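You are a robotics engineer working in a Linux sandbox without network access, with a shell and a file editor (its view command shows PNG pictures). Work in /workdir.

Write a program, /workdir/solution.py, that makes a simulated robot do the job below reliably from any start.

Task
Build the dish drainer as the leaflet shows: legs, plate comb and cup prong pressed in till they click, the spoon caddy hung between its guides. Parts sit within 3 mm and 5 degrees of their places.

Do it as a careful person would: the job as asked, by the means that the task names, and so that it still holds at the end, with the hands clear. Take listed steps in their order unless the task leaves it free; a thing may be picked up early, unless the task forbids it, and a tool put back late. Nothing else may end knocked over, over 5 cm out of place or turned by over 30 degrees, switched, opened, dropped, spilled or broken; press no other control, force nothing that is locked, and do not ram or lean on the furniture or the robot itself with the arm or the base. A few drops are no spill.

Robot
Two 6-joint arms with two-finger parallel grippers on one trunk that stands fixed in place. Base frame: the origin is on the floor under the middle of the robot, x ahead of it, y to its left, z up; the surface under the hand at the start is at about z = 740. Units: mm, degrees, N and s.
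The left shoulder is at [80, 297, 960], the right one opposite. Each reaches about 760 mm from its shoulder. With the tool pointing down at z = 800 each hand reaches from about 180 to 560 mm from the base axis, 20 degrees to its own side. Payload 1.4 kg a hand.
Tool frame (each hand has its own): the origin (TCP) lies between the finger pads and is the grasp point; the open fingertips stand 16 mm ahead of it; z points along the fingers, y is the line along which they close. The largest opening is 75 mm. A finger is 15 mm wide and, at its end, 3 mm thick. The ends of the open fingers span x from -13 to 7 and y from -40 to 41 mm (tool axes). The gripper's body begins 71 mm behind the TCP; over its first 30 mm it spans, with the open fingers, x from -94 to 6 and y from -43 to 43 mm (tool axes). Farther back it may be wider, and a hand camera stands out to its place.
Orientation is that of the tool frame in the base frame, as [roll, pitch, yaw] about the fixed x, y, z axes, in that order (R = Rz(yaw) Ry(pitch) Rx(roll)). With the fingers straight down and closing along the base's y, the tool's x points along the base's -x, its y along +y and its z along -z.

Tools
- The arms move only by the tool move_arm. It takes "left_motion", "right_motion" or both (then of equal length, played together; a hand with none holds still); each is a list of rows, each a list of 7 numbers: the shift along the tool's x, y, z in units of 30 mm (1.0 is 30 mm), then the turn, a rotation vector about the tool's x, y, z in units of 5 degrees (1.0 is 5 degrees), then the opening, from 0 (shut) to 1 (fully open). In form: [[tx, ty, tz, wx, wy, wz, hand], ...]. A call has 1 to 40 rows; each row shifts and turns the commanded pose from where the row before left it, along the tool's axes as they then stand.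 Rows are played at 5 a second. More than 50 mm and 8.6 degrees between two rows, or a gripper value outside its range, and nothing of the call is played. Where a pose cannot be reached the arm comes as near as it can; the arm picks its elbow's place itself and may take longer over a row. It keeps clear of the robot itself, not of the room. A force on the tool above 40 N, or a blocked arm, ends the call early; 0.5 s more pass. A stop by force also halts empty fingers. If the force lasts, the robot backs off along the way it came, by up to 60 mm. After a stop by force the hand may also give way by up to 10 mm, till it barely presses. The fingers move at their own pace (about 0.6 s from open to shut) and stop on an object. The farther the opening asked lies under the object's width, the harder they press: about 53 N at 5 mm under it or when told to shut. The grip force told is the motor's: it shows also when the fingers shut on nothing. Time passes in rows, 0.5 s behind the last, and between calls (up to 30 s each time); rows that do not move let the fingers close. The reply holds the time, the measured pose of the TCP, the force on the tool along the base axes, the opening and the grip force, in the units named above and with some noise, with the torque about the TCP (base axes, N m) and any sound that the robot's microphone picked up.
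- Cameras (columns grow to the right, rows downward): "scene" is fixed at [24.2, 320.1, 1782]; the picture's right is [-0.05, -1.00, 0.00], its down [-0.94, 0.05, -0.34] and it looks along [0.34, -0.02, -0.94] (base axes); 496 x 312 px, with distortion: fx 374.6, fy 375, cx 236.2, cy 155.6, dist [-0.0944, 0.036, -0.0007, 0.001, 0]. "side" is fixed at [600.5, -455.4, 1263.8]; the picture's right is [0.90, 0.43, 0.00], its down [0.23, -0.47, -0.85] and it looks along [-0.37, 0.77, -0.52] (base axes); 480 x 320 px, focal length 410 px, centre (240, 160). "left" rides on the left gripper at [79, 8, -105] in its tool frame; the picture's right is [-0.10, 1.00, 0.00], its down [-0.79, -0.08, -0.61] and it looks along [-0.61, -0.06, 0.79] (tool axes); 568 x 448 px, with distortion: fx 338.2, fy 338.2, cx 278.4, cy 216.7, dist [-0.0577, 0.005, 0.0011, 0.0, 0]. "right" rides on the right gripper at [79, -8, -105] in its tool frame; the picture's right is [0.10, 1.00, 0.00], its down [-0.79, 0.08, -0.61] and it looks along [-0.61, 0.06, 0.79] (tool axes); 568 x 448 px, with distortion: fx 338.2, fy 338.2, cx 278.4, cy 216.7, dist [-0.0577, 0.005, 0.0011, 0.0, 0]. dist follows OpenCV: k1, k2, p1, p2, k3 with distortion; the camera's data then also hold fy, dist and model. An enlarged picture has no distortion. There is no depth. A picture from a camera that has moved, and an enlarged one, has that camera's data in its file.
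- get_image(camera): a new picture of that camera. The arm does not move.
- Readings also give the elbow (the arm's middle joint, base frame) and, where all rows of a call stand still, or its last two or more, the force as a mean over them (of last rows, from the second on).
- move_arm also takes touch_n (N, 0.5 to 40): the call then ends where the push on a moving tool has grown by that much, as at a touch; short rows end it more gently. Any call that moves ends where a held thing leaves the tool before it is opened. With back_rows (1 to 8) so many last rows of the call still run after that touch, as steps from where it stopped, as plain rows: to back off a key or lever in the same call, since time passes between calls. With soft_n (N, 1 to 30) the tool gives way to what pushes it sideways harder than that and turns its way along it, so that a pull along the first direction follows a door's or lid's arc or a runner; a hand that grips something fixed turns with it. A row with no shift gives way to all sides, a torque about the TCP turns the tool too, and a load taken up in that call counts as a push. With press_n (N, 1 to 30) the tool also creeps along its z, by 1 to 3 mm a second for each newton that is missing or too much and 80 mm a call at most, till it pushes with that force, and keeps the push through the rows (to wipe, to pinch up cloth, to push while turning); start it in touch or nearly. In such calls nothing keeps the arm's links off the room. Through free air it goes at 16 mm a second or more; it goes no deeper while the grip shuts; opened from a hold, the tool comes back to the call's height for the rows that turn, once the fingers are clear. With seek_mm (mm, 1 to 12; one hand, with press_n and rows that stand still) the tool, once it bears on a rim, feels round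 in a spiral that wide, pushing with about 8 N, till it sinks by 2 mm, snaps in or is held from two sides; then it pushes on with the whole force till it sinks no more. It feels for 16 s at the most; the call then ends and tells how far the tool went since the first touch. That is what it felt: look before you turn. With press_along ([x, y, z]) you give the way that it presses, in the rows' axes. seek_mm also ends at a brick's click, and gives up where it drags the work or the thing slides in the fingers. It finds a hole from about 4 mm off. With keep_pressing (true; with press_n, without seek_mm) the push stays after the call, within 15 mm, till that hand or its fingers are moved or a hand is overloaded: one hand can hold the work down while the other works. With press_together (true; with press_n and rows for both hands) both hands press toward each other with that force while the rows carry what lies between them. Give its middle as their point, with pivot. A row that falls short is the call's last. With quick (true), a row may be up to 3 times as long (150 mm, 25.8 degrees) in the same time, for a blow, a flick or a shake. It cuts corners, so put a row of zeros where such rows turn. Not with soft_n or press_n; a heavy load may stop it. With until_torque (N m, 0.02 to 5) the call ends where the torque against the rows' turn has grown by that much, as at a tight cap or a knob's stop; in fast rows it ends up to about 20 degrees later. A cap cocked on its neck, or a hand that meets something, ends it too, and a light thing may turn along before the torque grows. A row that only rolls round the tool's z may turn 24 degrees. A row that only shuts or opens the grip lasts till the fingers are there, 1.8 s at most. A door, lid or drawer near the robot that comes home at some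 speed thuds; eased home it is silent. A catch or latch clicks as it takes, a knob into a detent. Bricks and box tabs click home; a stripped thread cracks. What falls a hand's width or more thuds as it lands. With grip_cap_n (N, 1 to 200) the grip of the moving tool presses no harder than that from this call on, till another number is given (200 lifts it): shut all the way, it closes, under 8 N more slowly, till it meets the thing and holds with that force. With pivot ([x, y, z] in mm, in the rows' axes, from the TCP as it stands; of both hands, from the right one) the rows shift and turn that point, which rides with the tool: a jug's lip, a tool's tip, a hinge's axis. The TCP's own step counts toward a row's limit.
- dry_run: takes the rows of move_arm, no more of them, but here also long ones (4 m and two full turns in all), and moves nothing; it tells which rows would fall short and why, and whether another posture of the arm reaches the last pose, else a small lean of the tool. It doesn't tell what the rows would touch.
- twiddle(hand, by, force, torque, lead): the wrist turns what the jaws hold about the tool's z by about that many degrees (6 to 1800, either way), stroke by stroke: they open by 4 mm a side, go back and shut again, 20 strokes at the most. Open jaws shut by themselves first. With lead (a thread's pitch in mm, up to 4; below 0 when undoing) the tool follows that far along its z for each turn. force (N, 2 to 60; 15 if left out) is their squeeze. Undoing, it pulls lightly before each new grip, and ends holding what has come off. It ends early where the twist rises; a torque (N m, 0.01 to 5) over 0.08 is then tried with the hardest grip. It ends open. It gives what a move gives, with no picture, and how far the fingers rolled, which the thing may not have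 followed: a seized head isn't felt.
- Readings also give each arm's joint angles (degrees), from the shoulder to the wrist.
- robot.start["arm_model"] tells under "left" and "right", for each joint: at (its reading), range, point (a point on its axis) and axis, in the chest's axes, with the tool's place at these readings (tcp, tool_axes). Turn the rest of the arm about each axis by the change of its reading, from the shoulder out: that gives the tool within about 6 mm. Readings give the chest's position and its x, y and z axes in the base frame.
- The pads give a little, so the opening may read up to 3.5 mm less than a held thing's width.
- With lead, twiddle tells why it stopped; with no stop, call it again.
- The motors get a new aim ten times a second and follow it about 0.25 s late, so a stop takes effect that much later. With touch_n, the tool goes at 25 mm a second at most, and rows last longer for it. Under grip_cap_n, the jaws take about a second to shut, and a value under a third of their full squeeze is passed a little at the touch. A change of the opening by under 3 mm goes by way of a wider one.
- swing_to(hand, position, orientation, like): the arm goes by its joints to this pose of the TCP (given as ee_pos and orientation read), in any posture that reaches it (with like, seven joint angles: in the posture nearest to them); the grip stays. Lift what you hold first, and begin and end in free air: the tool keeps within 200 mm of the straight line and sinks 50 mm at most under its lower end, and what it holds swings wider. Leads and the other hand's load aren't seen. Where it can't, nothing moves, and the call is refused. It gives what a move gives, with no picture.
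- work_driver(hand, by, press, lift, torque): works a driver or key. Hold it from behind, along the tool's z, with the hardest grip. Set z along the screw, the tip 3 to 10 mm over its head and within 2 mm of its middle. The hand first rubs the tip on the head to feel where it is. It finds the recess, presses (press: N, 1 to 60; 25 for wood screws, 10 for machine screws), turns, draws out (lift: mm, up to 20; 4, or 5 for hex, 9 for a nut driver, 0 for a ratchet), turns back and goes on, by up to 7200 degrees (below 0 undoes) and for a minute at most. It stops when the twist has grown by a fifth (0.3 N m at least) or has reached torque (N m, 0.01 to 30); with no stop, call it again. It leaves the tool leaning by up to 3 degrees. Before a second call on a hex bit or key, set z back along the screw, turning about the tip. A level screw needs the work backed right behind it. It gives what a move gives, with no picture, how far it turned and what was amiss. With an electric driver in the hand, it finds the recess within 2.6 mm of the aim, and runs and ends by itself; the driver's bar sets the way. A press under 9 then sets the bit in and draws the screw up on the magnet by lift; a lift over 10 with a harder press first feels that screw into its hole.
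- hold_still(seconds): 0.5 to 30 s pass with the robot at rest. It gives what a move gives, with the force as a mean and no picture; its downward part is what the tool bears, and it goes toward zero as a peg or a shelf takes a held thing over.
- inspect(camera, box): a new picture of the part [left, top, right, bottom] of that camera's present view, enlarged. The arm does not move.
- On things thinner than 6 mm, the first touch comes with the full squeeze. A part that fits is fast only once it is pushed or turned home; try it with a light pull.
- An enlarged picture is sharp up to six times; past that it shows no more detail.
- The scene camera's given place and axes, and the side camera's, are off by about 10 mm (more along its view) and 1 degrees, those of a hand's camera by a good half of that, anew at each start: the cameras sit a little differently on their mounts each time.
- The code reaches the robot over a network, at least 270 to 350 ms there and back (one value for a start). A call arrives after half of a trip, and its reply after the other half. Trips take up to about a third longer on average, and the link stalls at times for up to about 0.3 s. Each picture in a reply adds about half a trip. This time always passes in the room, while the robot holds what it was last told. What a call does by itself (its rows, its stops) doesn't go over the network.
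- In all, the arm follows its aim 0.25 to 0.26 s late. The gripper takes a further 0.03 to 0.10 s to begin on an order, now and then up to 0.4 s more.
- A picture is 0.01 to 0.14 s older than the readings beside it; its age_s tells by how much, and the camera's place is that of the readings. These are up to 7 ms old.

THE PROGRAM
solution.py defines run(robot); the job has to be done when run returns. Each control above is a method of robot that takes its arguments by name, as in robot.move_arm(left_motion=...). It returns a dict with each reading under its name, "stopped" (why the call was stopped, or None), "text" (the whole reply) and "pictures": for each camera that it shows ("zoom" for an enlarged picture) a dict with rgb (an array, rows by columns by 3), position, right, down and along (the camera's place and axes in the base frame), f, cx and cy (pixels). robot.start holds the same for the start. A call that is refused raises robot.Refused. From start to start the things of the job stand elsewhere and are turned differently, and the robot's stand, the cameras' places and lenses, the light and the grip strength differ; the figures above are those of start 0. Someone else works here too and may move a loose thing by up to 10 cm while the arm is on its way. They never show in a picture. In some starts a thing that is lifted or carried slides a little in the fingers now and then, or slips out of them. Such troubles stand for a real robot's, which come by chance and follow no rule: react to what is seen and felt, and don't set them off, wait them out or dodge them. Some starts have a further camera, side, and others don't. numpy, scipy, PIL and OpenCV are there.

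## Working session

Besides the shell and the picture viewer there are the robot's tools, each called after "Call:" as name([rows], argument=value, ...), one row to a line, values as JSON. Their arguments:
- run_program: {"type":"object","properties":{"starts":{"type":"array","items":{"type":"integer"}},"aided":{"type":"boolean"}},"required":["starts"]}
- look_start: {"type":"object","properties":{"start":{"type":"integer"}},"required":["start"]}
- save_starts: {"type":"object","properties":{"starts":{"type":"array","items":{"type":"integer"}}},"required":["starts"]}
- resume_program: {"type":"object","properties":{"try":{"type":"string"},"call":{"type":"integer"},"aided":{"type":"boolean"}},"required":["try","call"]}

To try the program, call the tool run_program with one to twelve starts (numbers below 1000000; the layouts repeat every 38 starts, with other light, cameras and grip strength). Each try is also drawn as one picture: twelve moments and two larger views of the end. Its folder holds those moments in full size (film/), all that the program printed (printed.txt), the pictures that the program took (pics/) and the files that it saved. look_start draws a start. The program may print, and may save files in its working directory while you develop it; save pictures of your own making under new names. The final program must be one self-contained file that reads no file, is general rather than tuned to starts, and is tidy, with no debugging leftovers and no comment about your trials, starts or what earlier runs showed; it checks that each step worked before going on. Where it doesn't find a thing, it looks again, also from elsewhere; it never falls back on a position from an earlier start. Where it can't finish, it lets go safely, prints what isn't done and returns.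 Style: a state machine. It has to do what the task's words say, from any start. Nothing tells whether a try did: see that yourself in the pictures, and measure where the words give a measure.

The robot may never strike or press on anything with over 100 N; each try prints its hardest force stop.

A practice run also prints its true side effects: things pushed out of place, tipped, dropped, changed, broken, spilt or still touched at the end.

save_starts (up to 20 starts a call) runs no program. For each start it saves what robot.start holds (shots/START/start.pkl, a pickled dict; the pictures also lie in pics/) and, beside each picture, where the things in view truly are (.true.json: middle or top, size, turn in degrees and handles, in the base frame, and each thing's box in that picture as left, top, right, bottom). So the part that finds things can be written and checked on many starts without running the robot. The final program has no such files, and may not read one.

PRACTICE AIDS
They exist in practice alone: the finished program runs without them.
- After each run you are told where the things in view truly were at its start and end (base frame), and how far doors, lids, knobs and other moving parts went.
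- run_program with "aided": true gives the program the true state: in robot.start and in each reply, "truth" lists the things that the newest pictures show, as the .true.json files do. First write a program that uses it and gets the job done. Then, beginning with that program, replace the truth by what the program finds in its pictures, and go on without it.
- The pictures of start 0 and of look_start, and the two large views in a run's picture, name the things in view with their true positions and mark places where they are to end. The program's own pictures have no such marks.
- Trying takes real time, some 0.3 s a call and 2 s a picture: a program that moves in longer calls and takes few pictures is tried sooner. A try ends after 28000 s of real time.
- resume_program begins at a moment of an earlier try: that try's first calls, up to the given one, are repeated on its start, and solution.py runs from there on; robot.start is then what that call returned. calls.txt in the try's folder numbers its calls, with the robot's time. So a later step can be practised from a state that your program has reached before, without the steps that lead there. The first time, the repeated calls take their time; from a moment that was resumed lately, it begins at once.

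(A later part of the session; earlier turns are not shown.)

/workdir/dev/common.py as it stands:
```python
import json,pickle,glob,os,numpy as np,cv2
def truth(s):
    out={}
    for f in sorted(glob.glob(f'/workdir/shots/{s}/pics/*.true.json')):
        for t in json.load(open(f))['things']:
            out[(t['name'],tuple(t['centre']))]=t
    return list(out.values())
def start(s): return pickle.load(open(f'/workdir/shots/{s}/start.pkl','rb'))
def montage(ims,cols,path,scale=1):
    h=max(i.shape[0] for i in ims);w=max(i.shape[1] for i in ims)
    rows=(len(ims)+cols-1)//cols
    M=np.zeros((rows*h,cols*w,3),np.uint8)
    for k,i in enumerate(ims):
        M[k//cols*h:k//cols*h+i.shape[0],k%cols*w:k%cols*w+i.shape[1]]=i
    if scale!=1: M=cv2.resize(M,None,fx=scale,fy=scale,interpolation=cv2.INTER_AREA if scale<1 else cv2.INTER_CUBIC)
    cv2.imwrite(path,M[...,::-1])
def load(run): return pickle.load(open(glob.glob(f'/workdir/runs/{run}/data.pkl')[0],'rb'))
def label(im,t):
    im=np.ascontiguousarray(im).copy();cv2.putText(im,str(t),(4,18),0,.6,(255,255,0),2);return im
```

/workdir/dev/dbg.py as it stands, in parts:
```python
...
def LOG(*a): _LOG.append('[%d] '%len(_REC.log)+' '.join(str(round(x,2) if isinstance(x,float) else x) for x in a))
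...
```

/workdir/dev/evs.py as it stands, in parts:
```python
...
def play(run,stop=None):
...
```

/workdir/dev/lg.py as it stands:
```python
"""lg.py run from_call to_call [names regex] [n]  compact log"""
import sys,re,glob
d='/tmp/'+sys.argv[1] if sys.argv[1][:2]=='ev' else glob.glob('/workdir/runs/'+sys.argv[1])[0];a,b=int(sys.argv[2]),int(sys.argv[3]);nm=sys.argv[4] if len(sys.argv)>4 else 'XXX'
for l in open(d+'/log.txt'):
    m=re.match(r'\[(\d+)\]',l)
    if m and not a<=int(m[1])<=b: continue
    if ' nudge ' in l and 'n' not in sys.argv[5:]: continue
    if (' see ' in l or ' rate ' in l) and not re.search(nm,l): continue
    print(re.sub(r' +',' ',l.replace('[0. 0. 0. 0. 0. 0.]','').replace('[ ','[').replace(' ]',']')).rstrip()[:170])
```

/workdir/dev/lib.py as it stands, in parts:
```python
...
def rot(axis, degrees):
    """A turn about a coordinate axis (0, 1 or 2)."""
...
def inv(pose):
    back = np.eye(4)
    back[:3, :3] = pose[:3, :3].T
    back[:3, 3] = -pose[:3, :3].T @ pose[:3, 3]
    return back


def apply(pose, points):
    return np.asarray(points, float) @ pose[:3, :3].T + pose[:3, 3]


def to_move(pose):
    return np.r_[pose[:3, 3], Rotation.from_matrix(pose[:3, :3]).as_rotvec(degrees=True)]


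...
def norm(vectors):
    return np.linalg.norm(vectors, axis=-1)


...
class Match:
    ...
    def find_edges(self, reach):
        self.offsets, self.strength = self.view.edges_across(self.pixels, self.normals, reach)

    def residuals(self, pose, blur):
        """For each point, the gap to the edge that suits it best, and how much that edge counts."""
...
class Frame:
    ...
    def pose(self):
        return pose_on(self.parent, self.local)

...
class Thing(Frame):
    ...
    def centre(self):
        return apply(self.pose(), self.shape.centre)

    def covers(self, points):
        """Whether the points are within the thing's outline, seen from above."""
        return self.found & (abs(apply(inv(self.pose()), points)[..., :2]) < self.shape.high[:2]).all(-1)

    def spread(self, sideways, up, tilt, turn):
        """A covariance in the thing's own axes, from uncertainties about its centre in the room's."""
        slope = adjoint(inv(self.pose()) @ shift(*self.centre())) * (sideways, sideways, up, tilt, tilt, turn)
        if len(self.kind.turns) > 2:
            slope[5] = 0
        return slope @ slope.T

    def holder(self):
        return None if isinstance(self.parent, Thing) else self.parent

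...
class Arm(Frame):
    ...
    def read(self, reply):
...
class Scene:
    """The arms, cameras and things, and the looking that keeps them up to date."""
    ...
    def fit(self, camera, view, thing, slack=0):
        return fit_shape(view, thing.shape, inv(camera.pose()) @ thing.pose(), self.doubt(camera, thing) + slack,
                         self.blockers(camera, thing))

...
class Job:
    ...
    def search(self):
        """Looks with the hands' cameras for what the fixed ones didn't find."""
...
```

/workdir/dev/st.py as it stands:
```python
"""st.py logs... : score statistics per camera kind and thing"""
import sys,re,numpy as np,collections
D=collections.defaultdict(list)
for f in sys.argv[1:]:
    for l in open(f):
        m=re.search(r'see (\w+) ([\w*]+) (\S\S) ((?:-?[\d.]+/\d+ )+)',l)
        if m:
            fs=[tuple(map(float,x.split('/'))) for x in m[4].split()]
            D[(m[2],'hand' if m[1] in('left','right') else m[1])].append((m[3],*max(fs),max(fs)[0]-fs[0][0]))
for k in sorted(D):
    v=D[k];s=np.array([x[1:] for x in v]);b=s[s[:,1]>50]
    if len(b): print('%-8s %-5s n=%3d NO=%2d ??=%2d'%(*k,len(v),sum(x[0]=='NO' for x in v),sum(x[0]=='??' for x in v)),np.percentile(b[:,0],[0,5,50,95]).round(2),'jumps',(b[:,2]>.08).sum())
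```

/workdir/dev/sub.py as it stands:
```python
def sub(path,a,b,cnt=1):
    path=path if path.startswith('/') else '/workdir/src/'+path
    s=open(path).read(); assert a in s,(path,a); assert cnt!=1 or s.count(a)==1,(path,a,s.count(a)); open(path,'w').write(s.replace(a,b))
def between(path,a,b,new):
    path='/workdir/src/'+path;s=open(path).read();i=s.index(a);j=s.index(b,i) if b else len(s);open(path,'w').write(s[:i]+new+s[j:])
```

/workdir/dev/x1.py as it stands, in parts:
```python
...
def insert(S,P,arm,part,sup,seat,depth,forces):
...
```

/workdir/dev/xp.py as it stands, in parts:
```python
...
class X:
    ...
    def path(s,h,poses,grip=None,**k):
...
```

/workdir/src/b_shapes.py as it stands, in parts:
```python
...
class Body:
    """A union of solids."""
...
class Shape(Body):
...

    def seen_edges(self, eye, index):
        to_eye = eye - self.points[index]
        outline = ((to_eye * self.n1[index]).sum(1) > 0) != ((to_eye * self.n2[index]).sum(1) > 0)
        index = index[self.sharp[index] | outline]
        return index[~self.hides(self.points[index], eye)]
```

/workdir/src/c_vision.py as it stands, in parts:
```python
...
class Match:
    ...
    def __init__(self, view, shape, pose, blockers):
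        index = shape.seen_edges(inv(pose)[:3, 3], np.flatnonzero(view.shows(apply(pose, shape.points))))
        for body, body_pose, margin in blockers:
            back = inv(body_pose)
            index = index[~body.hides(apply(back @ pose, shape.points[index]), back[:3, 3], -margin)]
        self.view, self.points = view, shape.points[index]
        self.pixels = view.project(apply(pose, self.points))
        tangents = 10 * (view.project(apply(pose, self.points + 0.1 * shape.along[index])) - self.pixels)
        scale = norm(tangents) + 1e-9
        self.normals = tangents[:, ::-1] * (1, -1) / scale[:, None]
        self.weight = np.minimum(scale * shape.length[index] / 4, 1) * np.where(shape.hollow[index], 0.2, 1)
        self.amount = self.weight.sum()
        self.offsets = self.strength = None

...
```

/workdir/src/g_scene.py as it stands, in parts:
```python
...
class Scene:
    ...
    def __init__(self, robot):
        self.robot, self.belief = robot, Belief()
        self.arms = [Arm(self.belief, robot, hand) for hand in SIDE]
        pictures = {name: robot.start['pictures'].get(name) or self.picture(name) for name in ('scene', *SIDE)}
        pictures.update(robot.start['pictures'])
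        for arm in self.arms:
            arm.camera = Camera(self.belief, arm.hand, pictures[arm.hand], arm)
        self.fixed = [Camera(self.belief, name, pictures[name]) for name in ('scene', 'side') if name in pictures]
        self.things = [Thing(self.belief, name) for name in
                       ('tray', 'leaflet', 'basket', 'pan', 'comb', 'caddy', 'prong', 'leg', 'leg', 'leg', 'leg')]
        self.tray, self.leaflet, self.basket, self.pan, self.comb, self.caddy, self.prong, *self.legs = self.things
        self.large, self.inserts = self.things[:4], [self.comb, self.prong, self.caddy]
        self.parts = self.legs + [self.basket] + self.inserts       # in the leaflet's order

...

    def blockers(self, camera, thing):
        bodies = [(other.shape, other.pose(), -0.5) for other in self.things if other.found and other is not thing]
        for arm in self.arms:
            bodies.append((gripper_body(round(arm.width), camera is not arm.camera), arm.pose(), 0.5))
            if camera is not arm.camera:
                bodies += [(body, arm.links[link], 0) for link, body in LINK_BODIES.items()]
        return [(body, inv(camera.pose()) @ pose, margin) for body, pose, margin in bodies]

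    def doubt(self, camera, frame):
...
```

View /tmp/m.jpg

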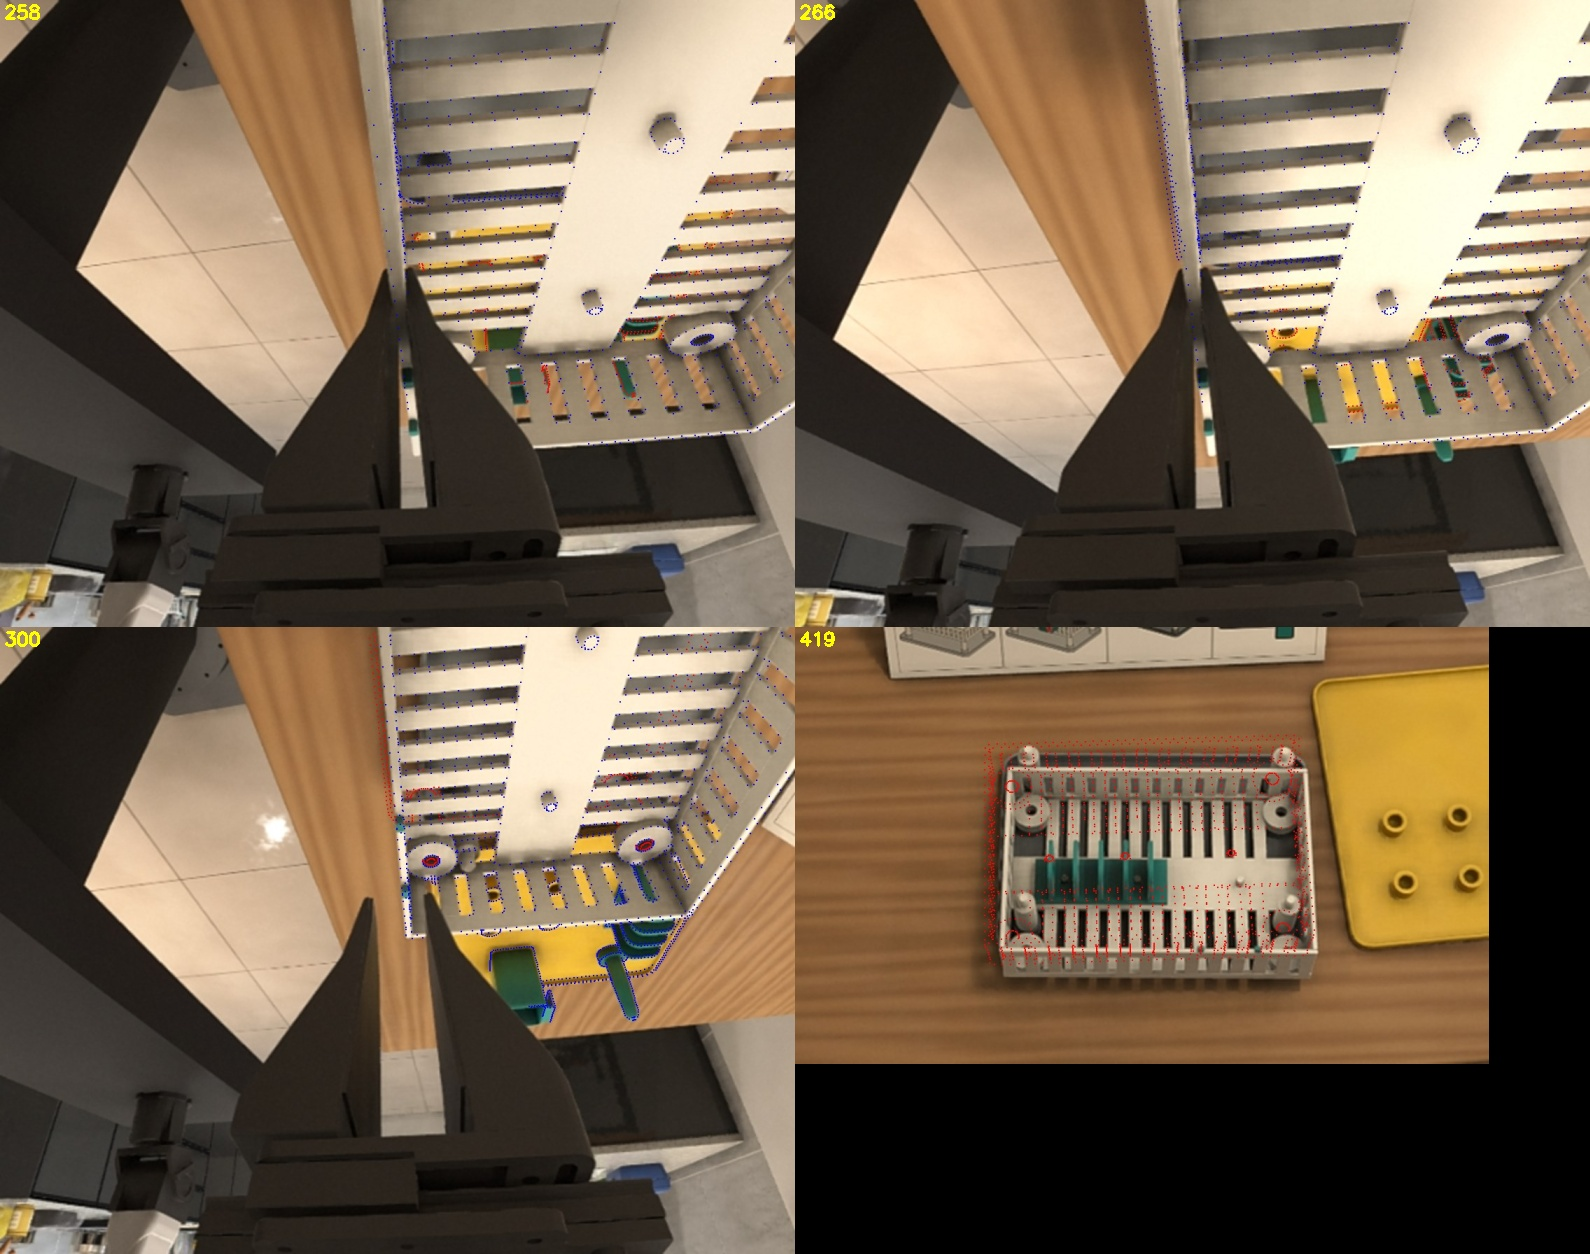

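```bash
cd /workdir/runs; grep -h -B3 "lower False [0-9]" 016_start*/log.txt | grep -v " see " | sed -E 's/ +/ /g; s/nudge \[ ?([^ ]+) ([^ ]+) ([^ ]+) [^]]*\]/n[\1 \2 \3]/; s/rot .*//' | cut -c1-90 | head -90
```

```text
[457] n[-0.4 3.8 0.] went [-0.9 4.8 3.7] F [-2.6 -2.3 -1.5]
[457] lower False 1.5 miss [ 0.3 2. -16.8] max 2.13 
--
[482] n[1.6 2. 0.] went [2.1 1.6 4.2] F [-3.1 -2.5 -1.7]
[482] lower False 1.5 miss [ 0.7 2. -8.2] max 2.25 
--
[484] n[0.2 1.7 -3.5] went [0.7 1.9 0.8] F [-3.9 -3. -0.3]
[485] n[-0.2 0.7 -3.5] went [ 1.5 -1.2 -0. ] F [ 0.6 -0.2 0.3]
[485] lower False 1.5 miss [ -1.8 2.3 -15.9] max 2.99 
--
[500] n[3.1 2.1 0.] went [4.5 1.9 7.6] F [ 0.8 1.5 -0.2]
[500] lower False 1.5 miss [ 1.1 2. -10.6] max 2.35 
--
[544] n[1.8 3.5 0.] went [0.9 2.3 2.6] F [-3.5 -2.4 -0.2]
[545] n[1.2 2.3 0.] went [4. 2.3 8.2] F [-3.4 -2.1 -2.8]
[545] lower False 1.5 miss [ -1.7 1.8 -17.5] max 2.53 
--
[567] n[0.8 1.9 0.] went [1.3 2.2 3.6] F [3.9 2.4 0.8]
[567] lower False 1.5 miss [ 0.2 1.2 -10.4] max 1.32 
--
[593] n[-0.2 1.2 0.6] went [-0.4 0.2 2.2] F [-5.8 -5.3 -1.6]
[594] n[0. 1.1 -0.8] went [0. 0.3 0.5] F [-3.5 -3.6 -1.5]
[595] n[-0. 1. -1.1] went [-0.1 -0. -0.1] F [-2. -2.8 -0.8]
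[595] lower False 1.5 miss [ 0.1 1.8 -1.7] max 1.9 
--
[251] n[1. 0.3 1.6] went [0. 0.4 0.3] F [-3.5 -2.6 0.1]
[252] n[0.9 0.1 1.4] went [2.3 1. 3.6] F [-5.4 -2. 0.4]
[253] n[-0.3 -0.4 -0.8] went [ 1.3 -0. -0.1] F [-2.4 -0.2 0.4]
[253] lower False 1.2 miss [-1.9 -0.8 -1.1] max 2.02 
--
[264] n[2.7 -2.8 0.8] went [-0. 0.8 -0.5] F [ 0.7 0.6 -2.5]
[265] n[2.7 -3.3 1.1] went [ 1.5 -2.5 2.4] F [ 2.5 0.1 -1.6]
[266] n[1.8 -1.9 0.] went [ 2.7 -1.5 1.7] F [ 4.2 -2.2 -0.2]
[266] lower False 1.5 miss [ 0.6 -1.9 -2.3] max 2.32 
--
[492] n[2.8 -2.4 0.] went [-0.3 -0.4 -0.7] F [ 0.2 0. -1. ]
[493] n[3. -2.2 0.] went [ 4.9 -1.4 2.2] F [-1. 0.2 -0.2]
[494] n[0.3 -1.4 -3.5] went [ 3.3 -1.2 0.3] F [1.6 0.4 0.4]
[494] lower False 1.5 miss [-2.8 -1.3 -7.2] max 3.12 
--
[246] n[0.6 0.3 -1.] went [ 0.3 0.4 -0.1] F [-1.6 0. -2.3]
[247] n[0.5 0. -0.9] went [ 0.3 -0.4 0.1] F [-0.9 -0.2 -1.9]
[248] n[0.3 0.2 -1.] went [ 0.1 -0.2 0.2] F [-0.3 -0.1 -1. ]
[248] lower False 0.6 miss [ 0.5 0.6 -1.9] max 1.67 
```

```bash
cd /workdir/dev; cat > /tmp/e.py <<'E'
from sub import *
# vision: creases within the outline count less
sub('b_shapes.py','''    def seen_edges(self, eye, index):
        to_eye = eye - self.points[index]
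        outline = ((to_eye * self.n1[index]).sum(1) > 0) != ((to_eye * self.n2[index]).sum(1) > 0)
        index = index[self.sharp[index] | outline]
''','''    def on_outline(self, eye, index):
        to_eye = eye - self.points[index]
        return ((to_eye * self.n1[index]).sum(1) > 0) != ((to_eye * self.n2[index]).sum(1) > 0)

    def seen_edges(self, eye, index):
        index = index[self.sharp[index] | self.on_outline(eye, index)]
''')
sub('c_vision.py','''        index = shape.seen_edges(inv(pose)[:3, 3], np''','''        eye = inv(pose)[:3, 3]
        index = shape.seen_edges(eye, np''')
sub('c_vision.py','''        self.weight = np.minimum(scale * shape.length[index] / 4, 1) * np.where(shape.hollow[index], 0.2, 1)
''','''        plainness = np.where(shape.hollow[index], 0.2, np.where(shape.on_outline(eye, index), 1, 0.5))
        self.weight = np.minimum(scale * shape.length[index] / 4, 1) * plainness
''')
between('g_scene.py','''    def blockers(self''','''        for arm in self.arms:
            bodies.append((gripper''','''    def blockers(self, camera, thing):
        """What may hide the thing. The basket's slats would be mistaken for its edges, so it hides all behind it."""
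        basket = self.basket
        within = thing in self.inserts and (thing.holder() or thing.parent is basket or basket.covers(thing.centre()))
        bodies = [(Body([basket.shape.bounds]), basket.pose(), 1.5) if other is basket and not within else
                  (other.shape, other.pose(), -0.5 if other in self.large else 0.7)
                  for other in self.things if other.found and other is not thing]
''')
E
python /tmp/e.py 2>&1 || PYTHONPATH=. python /tmp/e.py; python build.py lib; export OPENBLAS_NUM_THREADS=1; time python evs.py 016_start{38,39,41,44,47,49}; python st.py /tmp/ev_016_start{38,39,44,47,49}/log.txt; python lg.py ev_016_start41 256 300 'pan'
```

```text
Traceback (most recent call last):
  File "/tmp/e.py", line 1, in <module>
    from sub import *
ModuleNotFoundError: No module named 'sub'
basket   hand  n=253 NO=10 ??= 5 [0.12 0.41 0.57 0.64] jumps 9
basket   scene n=  2 NO= 1 ??= 0 [0.09 0.12 0.35 0.58] jumps 0
basket   side  n=  1 NO= 1 ??= 0 [0.13 0.13 0.13 0.13] jumps 0
basket*  hand  n= 33 NO= 0 ??= 0 [0.58 0.58 0.63 0.66] jumps 0
caddy    hand  n=172 NO= 1 ??= 2 [0.29 0.51 0.64 0.75] jumps 23
caddy    scene n=  1 NO= 0 ??= 0 [0.61 0.61 0.61 0.61] jumps 0
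caddy*   hand  n= 65 NO= 2 ??= 2 [0.39 0.43 0.52 0.65] jumps 5
comb     hand  n=275 NO= 2 ??= 6 [0.23 0.52 0.64 0.74] jumps 15
comb     scene n=  1 NO= 0 ??= 0 [0.7 0.7 0.7 0.7] jumps 0
comb*    hand  n= 33 NO= 0 ??= 0 [0.53 0.59 0.65 0.72] jumps 1
leaflet  scene n=  2 NO= 0 ??= 0 [0.47 0.48 0.55 0.62] jumps 0
leg      hand  n=466 NO= 5 ??=17 [0.46 0.57 0.68 0.76] jumps 3
leg*     hand  n=129 NO= 0 ??= 1 [0.43 0.54 0.64 0.78] jumps 0
pan      hand  n=304 NO= 7 ??=24 [0.29 0.4  0.55 0.75] jumps 13
pan      scene n=  1 NO= 0 ??= 0 [0.55 0.55 0.55 0.55] jumps 0
prong    hand  n=170 NO= 1 ??= 1 [0.65 0.66 0.76 0.83] jumps 3
prong    scene n=  1 NO= 0 ??= 0 [0.75 0.75 0.75 0.75] jumps 0
prong*   hand  n= 39 NO= 0 ??= 0 [0.58 0.6  0.67 0.75] jumps 0
tray     hand  n=290 NO= 3 ??= 3 [0.3  0.49 0.61 0.78] jumps 21
tray     scene n=  2 NO= 0 ??= 0 [0.56 0.56 0.57 0.58] jumps 0
[256] see left pan ok 0.49/199 0.50/200 [0.6 1.4 1.1 -0.1 0.1 0.4] T [-11.3 -1.8 -0.5]
[298] RIDE basket
[300] see left pan ?? 0.38/67 0.42/83 T [-18.5 1.6 -0.1]
real	2m21.656s
user	4m7.875s
sys	0m1.117s
```

```bash
cd /workdir/dev; cat > jm.py <<'E'
"""false jumps: T changes by >2.5 between looks, and NO verdicts"""
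import sys,re,numpy as np
for f in sys.argv[1:]:
    last={};print('==',f)
    for l in open(f):
        m=re.search(r'see (\w+) (\w+)\*? (\S\S) .* T \[(.*)\]',l)
        if m:
            T=np.array(m[4].split(),float);d=T-last.get(m[2],T);last[m[2]]=T
            if int(l[1:l.index(']')])>45 and (np.linalg.norm(d)>3 and '*' not in l and m[2]!='leg' or m[3]=='NO'): print(re.sub(' +',' ',l.rstrip()).replace('[0. 0. 0. 0. 0. 0.]',''),'d',d.round(1))
E
python jm.py /tmp/ev_016_start{38,39,44,47,49}/log.txt | cut -c1-150
```

```text
== /tmp/ev_016_start38/log.txt
[127] see left tray ok 0.47/241 0.55/240 [-3.5 1.3 -0. 0.1 0. 0.5] T [-7.4 16.3 -0.4] d [0.6 3.2 0. ]
[127] see left prong ok 0.70/55 0.71/48 [ 0.1 -0.4 0.2 -0. -0.1 -0.1] T [-5.1 19.8 0.1] d [0.8 3.5 0.1]
[167] see left caddy ok 0.56/93 0.66/93 [ 3.4 -0.6 -0.4 -1.4 0.5 0.9] T [-2.2 11.9 -0.4] d [ 0.8 -3.5 -0.5]
[232] see left caddy ok 0.46/59 0.61/59 [-5.4 1.6 0.4 2.1 1. -0.6] T [-0.8 14.8 -1.1] d [-0.6  4.6  0.4]
[276] see left caddy ok 0.57/29 0.76/27 [ 0.7 -4.4 0.9 -1.2 -0.6 -0.6] T [-2.8 15.3 0.1] d [-4.2 -1.3  0.6]
[328] see left comb ok 0.64/266 [-0.1 0. -0.1 0. -0. -0. ] T [-15.6 13.3 1. ] d [ 3.2  1.  -0.1]
[343] see left pan NO 0.34/216 0.40/217  T [-15.9 11.9 0.5] d [2.8 0.  0.2]
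== /tmp/ev_016_start39/log.txt
[54] see left basket ok 0.45/554 0.54/558 [-1.5 0.1 -2.8 0.3 0.4 -0.1] T [ 0.4 -6.7 0. ] d [-3.2 -2.1  0. ]
[58] see left prong ok 0.58/51 0.80/42 [ 3.3 -5.2 0.9 -0. 0.3 -0. ] T [ -7.9 -14.4 -0.4] d [ 2.6 -3.5  0.6]
[101] see left prong ok 0.69/36 0.77/36 [-1.2 0.9 -0.4 0. -0.1 -0.1] T [-11.8 -6.9 0.5] d [-2.6  4.8  0.2]
[241] see left basket NO 0.05/785 0.12/773  T [69.7 38.7 0.6] d [74. 42.  0.]
[246] see scene basket NO 0.08/1183 0.09/1182  T [69.8 39. 0.5] d [ 0.1  0.3 -0.1]
[247] see side basket NO 0.13/79 0.11/88  T [69.8 39. 0.5] d [0. 0. 0.]
[250] see scene comb ok 0.69/258 0.70/252 [-1.2 -0.1 0.5 -0.2 -0.2 -0.1] T [-16.2 -5.8 0.2] d [-4.6 -0.4  0.3]
[251] see scene caddy ok 0.60/140 0.61/141 [ 0.3 -0.1 -0.2 0. -0. -0.1] T [-18. -5.1 -0.6] d [-4.  -0.3  0.1]
[251] see scene prong ok 0.73/70 0.75/70 [ 0.2 0.3 -0.2 0.1 -0.1 0.1] T [-18.5 -5.8 0.5] d [-4.4  0.1  0. ]
[253] see left basket ok 0.56/953 0.57/952 [ 3.1 -1.9 0.8 0.1 -0.5 -0.2] T [-10.1 -3.1 0. ] d [-79.9 -42.1  -0.5]
[322] see right tray ok 0.67/143 0.67/143 [-0.3 -0.1 -0.2 -0.1 0.1 -0.1] T [-20.1 -3. -1.4] d [-6.8  2.3 -0.5]
[365] see right caddy ok 0.69/32 0.68/31 [ 0.2 -0.1 -0.3 0. 0.1 -0.1] T [-19.7 -2.8 -1.6] d [-1.7  2.3 -1. ]
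[452] see right pan ok 0.48/201 0.48/201 [-0.1 0.8 0.3 0.1 0. -0.1] T [-13.8 -0.1 -0. ] d [2.7 2.1 0.1]
[563] see right pan ok 0.50/175 0.42/169 [ 0.7 3. 0.5 0.2 -0.2 0.5] T [-13.4 -5.9 0.1] d [ 0.5 -3.7  0. ]
[566] see right pan ok 0.48/192 0.49/200 [ 0.8 0.9 0.9 0.1 -0.1 0. ] T [-13.2 -2.9 0.1] d [0.2 3.  0. ]
== /tmp/ev_016_start44/log.txt
[351] see left tray ok 0.58/185 0.65/186 [-3.1 1.2 -0.2 -0. -0. -0.2] T [ -8. -17.1 0.7] d [0.7 3.2 0. ]
== /tmp/ev_016_start47/log.txt
[116] see left caddy ok 0.47/113 0.58/110 [ 3. 1.5 2. 0.5 -0.7 2.4] T [ 6.7 12. 3.3] d [ 0.6 -2.5  1.7]
[149] see left pan ok 0.53/127 0.56/130 [ 1. 0.7 0.1 -0. -0. 0.3] T [ 3. 21.9 -0.4] d [-3.4  1.3  0. ]
[159] see right pan ok 0.49/194 0.49/193 [ 0.7 2.3 1.7 0.3 -0.1 -0.1] T [ 6.2 21.3 -0.5] d [ 3.2 -0.6 -0.1]
[159] see right prong ok 0.45/79 0.80/79 [-0.7 3.9 -1.2 0.9 -0.5 0. ] T [ 7.8 21. 1.5] d [ 0.3  3.8 -0.7]
[200] see right caddy ok 0.08/53 0.70/57 [-5.2 -2.4 0.1 0.2 0.5 1.8] T [ 4.7 21.7 3.1] d [-0.7  5.8 -0.2]
[235] see right pan NO 0.35/315 0.43/315  T [ 5. 21.4 -0.1] d [0. 0. 0.]
[235] see right basket NO 0.33/102 0.31/103  T [ 3.9 24.5 0.2] d [0. 0. 0.]
[406] see right caddy ok 0.35/137 0.63/138 [ 3.2 0.6 -2.2 -1. 0.7 -1.9] T [ 5.3 20.9 2.5] d [ 2.  -3.5 -1.8]
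[423] see right caddy* NO 0.35/162 0.39/167 0.39/168  T [ 6.1 20.3 2.5] d [-2.3  0.   0. ]
[430] see right pan ?? 0.36/88 0.38/85  T [ 7.8 20.3 0.1] d [ 3.1 -0.4  0.1]
[432] see right caddy* NO 0.35/162 0.39/164 0.39/164  T [ 8. 20.7 1.9] d [-1.7  0.4 -0.8]
== /tmp/ev_016_start49/log.txt
[199] see right pan NO 0.33/278 0.43/276  T [-0.2 6.4 -0.4] d [0. 0. 0.]
[348] see right tray ok 0.51/311 0.60/309 [ 2.4 -2.3 0.2 0.3 -0.2 -0.1] T [ 0.9 4.1 -0.4] d [-3.5 -1.7 -0.1]
```

```bash
cd /workdir/dev; cat > shw.py <<'E'
"""shw.py run:call:thing ... draws the fit with matched (green) / unmatched (red) points"""
import sys,numpy as np,cv2
from evs import play
from common import montage,label
def one(a):
    run,n,name=a.split(':');n=int(n)
    G,J,dec=play(run,n);S=J.scene;v=dec('V',n)
    cam=min([a.camera for a in S.arms]+[c for c in S.belief.frames if getattr(c,'name','')=='scene'],key=lambda c:np.linalg.norm(c.pose()[:3,3]-v.told[:3,3]))
    th=next(t for t in S.things if t.name==name and (t.holder() or name!='leg'))
    f=S.fit(cam,v,th,th.spread(2,2,3,3) if th.holder() else th.spread(2,.2,.1,1))
    m=G['Match'](v,th.shape,f.pose,S.blockers(cam,th));m.find_edges(4);g,l=m.residuals(f.pose,1.)
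    lo=np.maximum(m.pixels.min(0)-8,0).astype(int);hi=(m.pixels.max(0)+8).astype(int);k=min(950/(hi-lo)[0],700/(hi-lo)[1])
    im=cv2.resize(v.rgb[lo[1]:hi[1],lo[0]:hi[0]],None,fx=k,fy=k,interpolation=cv2.INTER_CUBIC);im=(255*(im/255.)**.7).astype(np.uint8)
    for p,w,s in zip(m.pixels,m.weight,l/m.weight):
        if w>.12: cv2.circle(im,tuple(((p-lo+.5)*k).astype(int)),1,(0,255,0) if s>.4 else (255,0,0),-1)
    return label(im,'%s %.2f'%(a,f.score))
from multiprocessing import Pool
with Pool(2) as p: montage(p.map(one,sys.argv[1:],1),2,'/tmp/m.jpg')
E
export OPENBLAS_NUM_THREADS=1; time python shw.py 016_start47:235:pan 016_start49:199:pan 016_start38:343:pan 016_start47:423:caddy
```

```text
real	1m0.731s
user	1m57.546s
sys	0m0.648s
```

View /tmp/m.jpg

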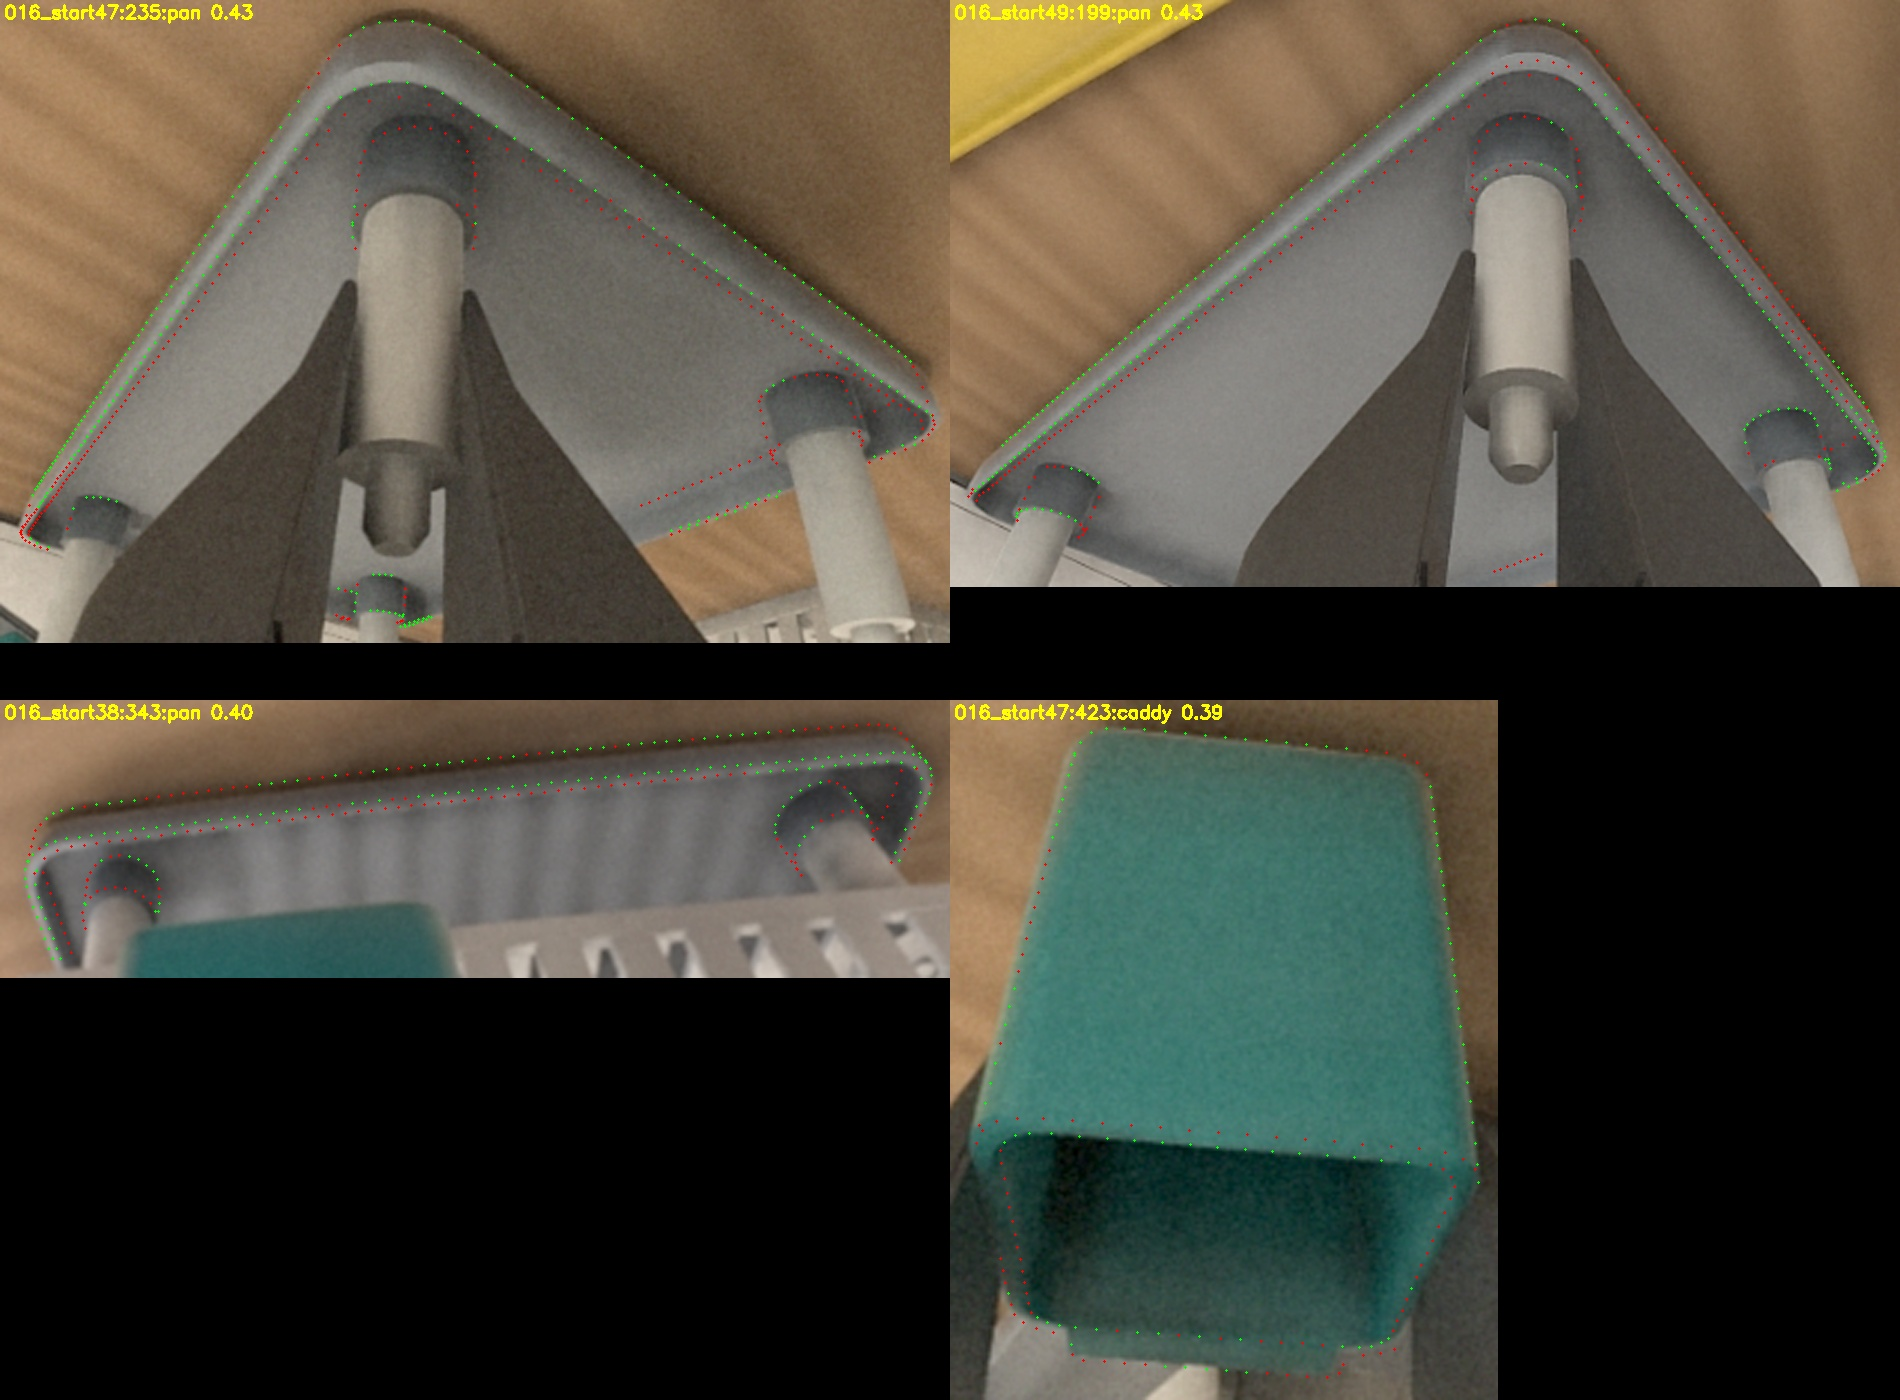

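```bash
cd /workdir/dev; cat > /tmp/t.py <<'E'
import sys,numpy as np
sys.path.insert(0,'/workdir/dev')
import evs,re
src=open('/workdir/dev/dbg.py').read()
extra='''
_o2=Scene.observe
def _ob(S,camera,view,thing):
    if thing in (S.pan,S.basket,S.tray) and camera.parent and not thing.holder() and _OV.get('last') is not view:
        f0=S.fit(camera,view,thing)
        if f0 and f0.amount>150:
            _OV['last']=view
            f=S.fit(camera,view,thing,thing.spread(2,2,1,1));f1=S.fit(camera,view,thing,thing.spread(2,.2,.1,1))
            a=camera.parent;E=thing.pose()@inv(f.pose)@inv(camera.pose());m=to_move(E);m[:3]=apply(E,a.pose()[:3,3])-a.pose()[:3,3]
            R=rot(2,-a.joints[0])[:3,:3]
            LOG('FREE',thing.name,'%.2f %.2f %.2f'%(f0.score,f1.score,f.score),'|',*(R@m[:3]).round(2),*(R@m[3:]).round(2),'|',*(R@a.force).round(1))
    return _o2(S,camera,view,thing)
Scene.observe=_ob
'''
import builtins,io
_o=builtins.open
evs.open=lambda p,*a: io.StringIO(src+extra) if p.endswith('dbg.py') else _o(p,*a)
from multiprocessing import Pool
def one(r): evs.play(r)
with Pool(2) as p: p.map(one,['016_start47','016_start49','016_start38','016_start44'],1)
E
export OPENBLAS_NUM_THREADS=1; python /tmp/t.py; python - <<'E'
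import numpy as np,re
np.set_printoptions(precision=2,suppress=True,linewidth=200)
for s in (47,49,38,44):
    L=[l for l in open(f'/tmp/ev_016_start{s}/log.txt') if 'FREE' in l and int(l[1:l.index(']')])>45]
    A=np.array([l.replace('|','').split()[3:] for l in L],float);c=A[:,-1]>3
    print(s,'free',A[~c,:3].mean(0),'sd',A[~c,3:9].std(0),'contact',A[c,:3].mean(0),'mean',A[c,3:9].mean(0),'sd',A[c,3:9].std(0))
    for l,a in zip(L,A):
        if a[2]>max(a[:2])+.06: print('  ',l.strip())
E
```

```text
47 free [0.52 0.52 0.53] sd [2.12 1.86 2.32 0.96 0.54 0.32] contact [0.47 0.49 0.48] mean [-1.62  0.45  0.5   0.19  0.03 -0.  ] sd [2.08 1.55 0.59 0.59 0.22 0.47]
   [470] FREE basket 0.58 0.59 0.67 | -0.23 -0.1 0.38 0.6 0.18 0.09 | -0.1 0.5 0.2
49 free [0.59 0.59 0.59] sd [1.08 1.02 0.94 0.28 0.36 0.18] contact [0.57 0.59 0.59] mean [-0.68 -0.01  0.36  0.01 -0.    0.06] sd [0.46 0.95 0.45 0.18 0.33 0.2 ]
38 free [0.55 0.56 0.56] sd [1.44 1.7  1.2  0.33 0.43 0.24] contact [0.54 0.55 0.55] mean [ 0.03  0.03 -0.37 -0.13 -0.1   0.14] sd [0.7  0.63 0.65 0.17 0.38 0.13]
44 free [0.59 0.58 0.59] sd [1.2  1.66 1.13 0.4  0.32 0.18] contact [0.52 0.52 0.52] mean [-0.73  0.3   0.22 -0.01 -0.01  0.06] sd [1.23 0.63 0.54 0.28 0.22 0.11]
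```

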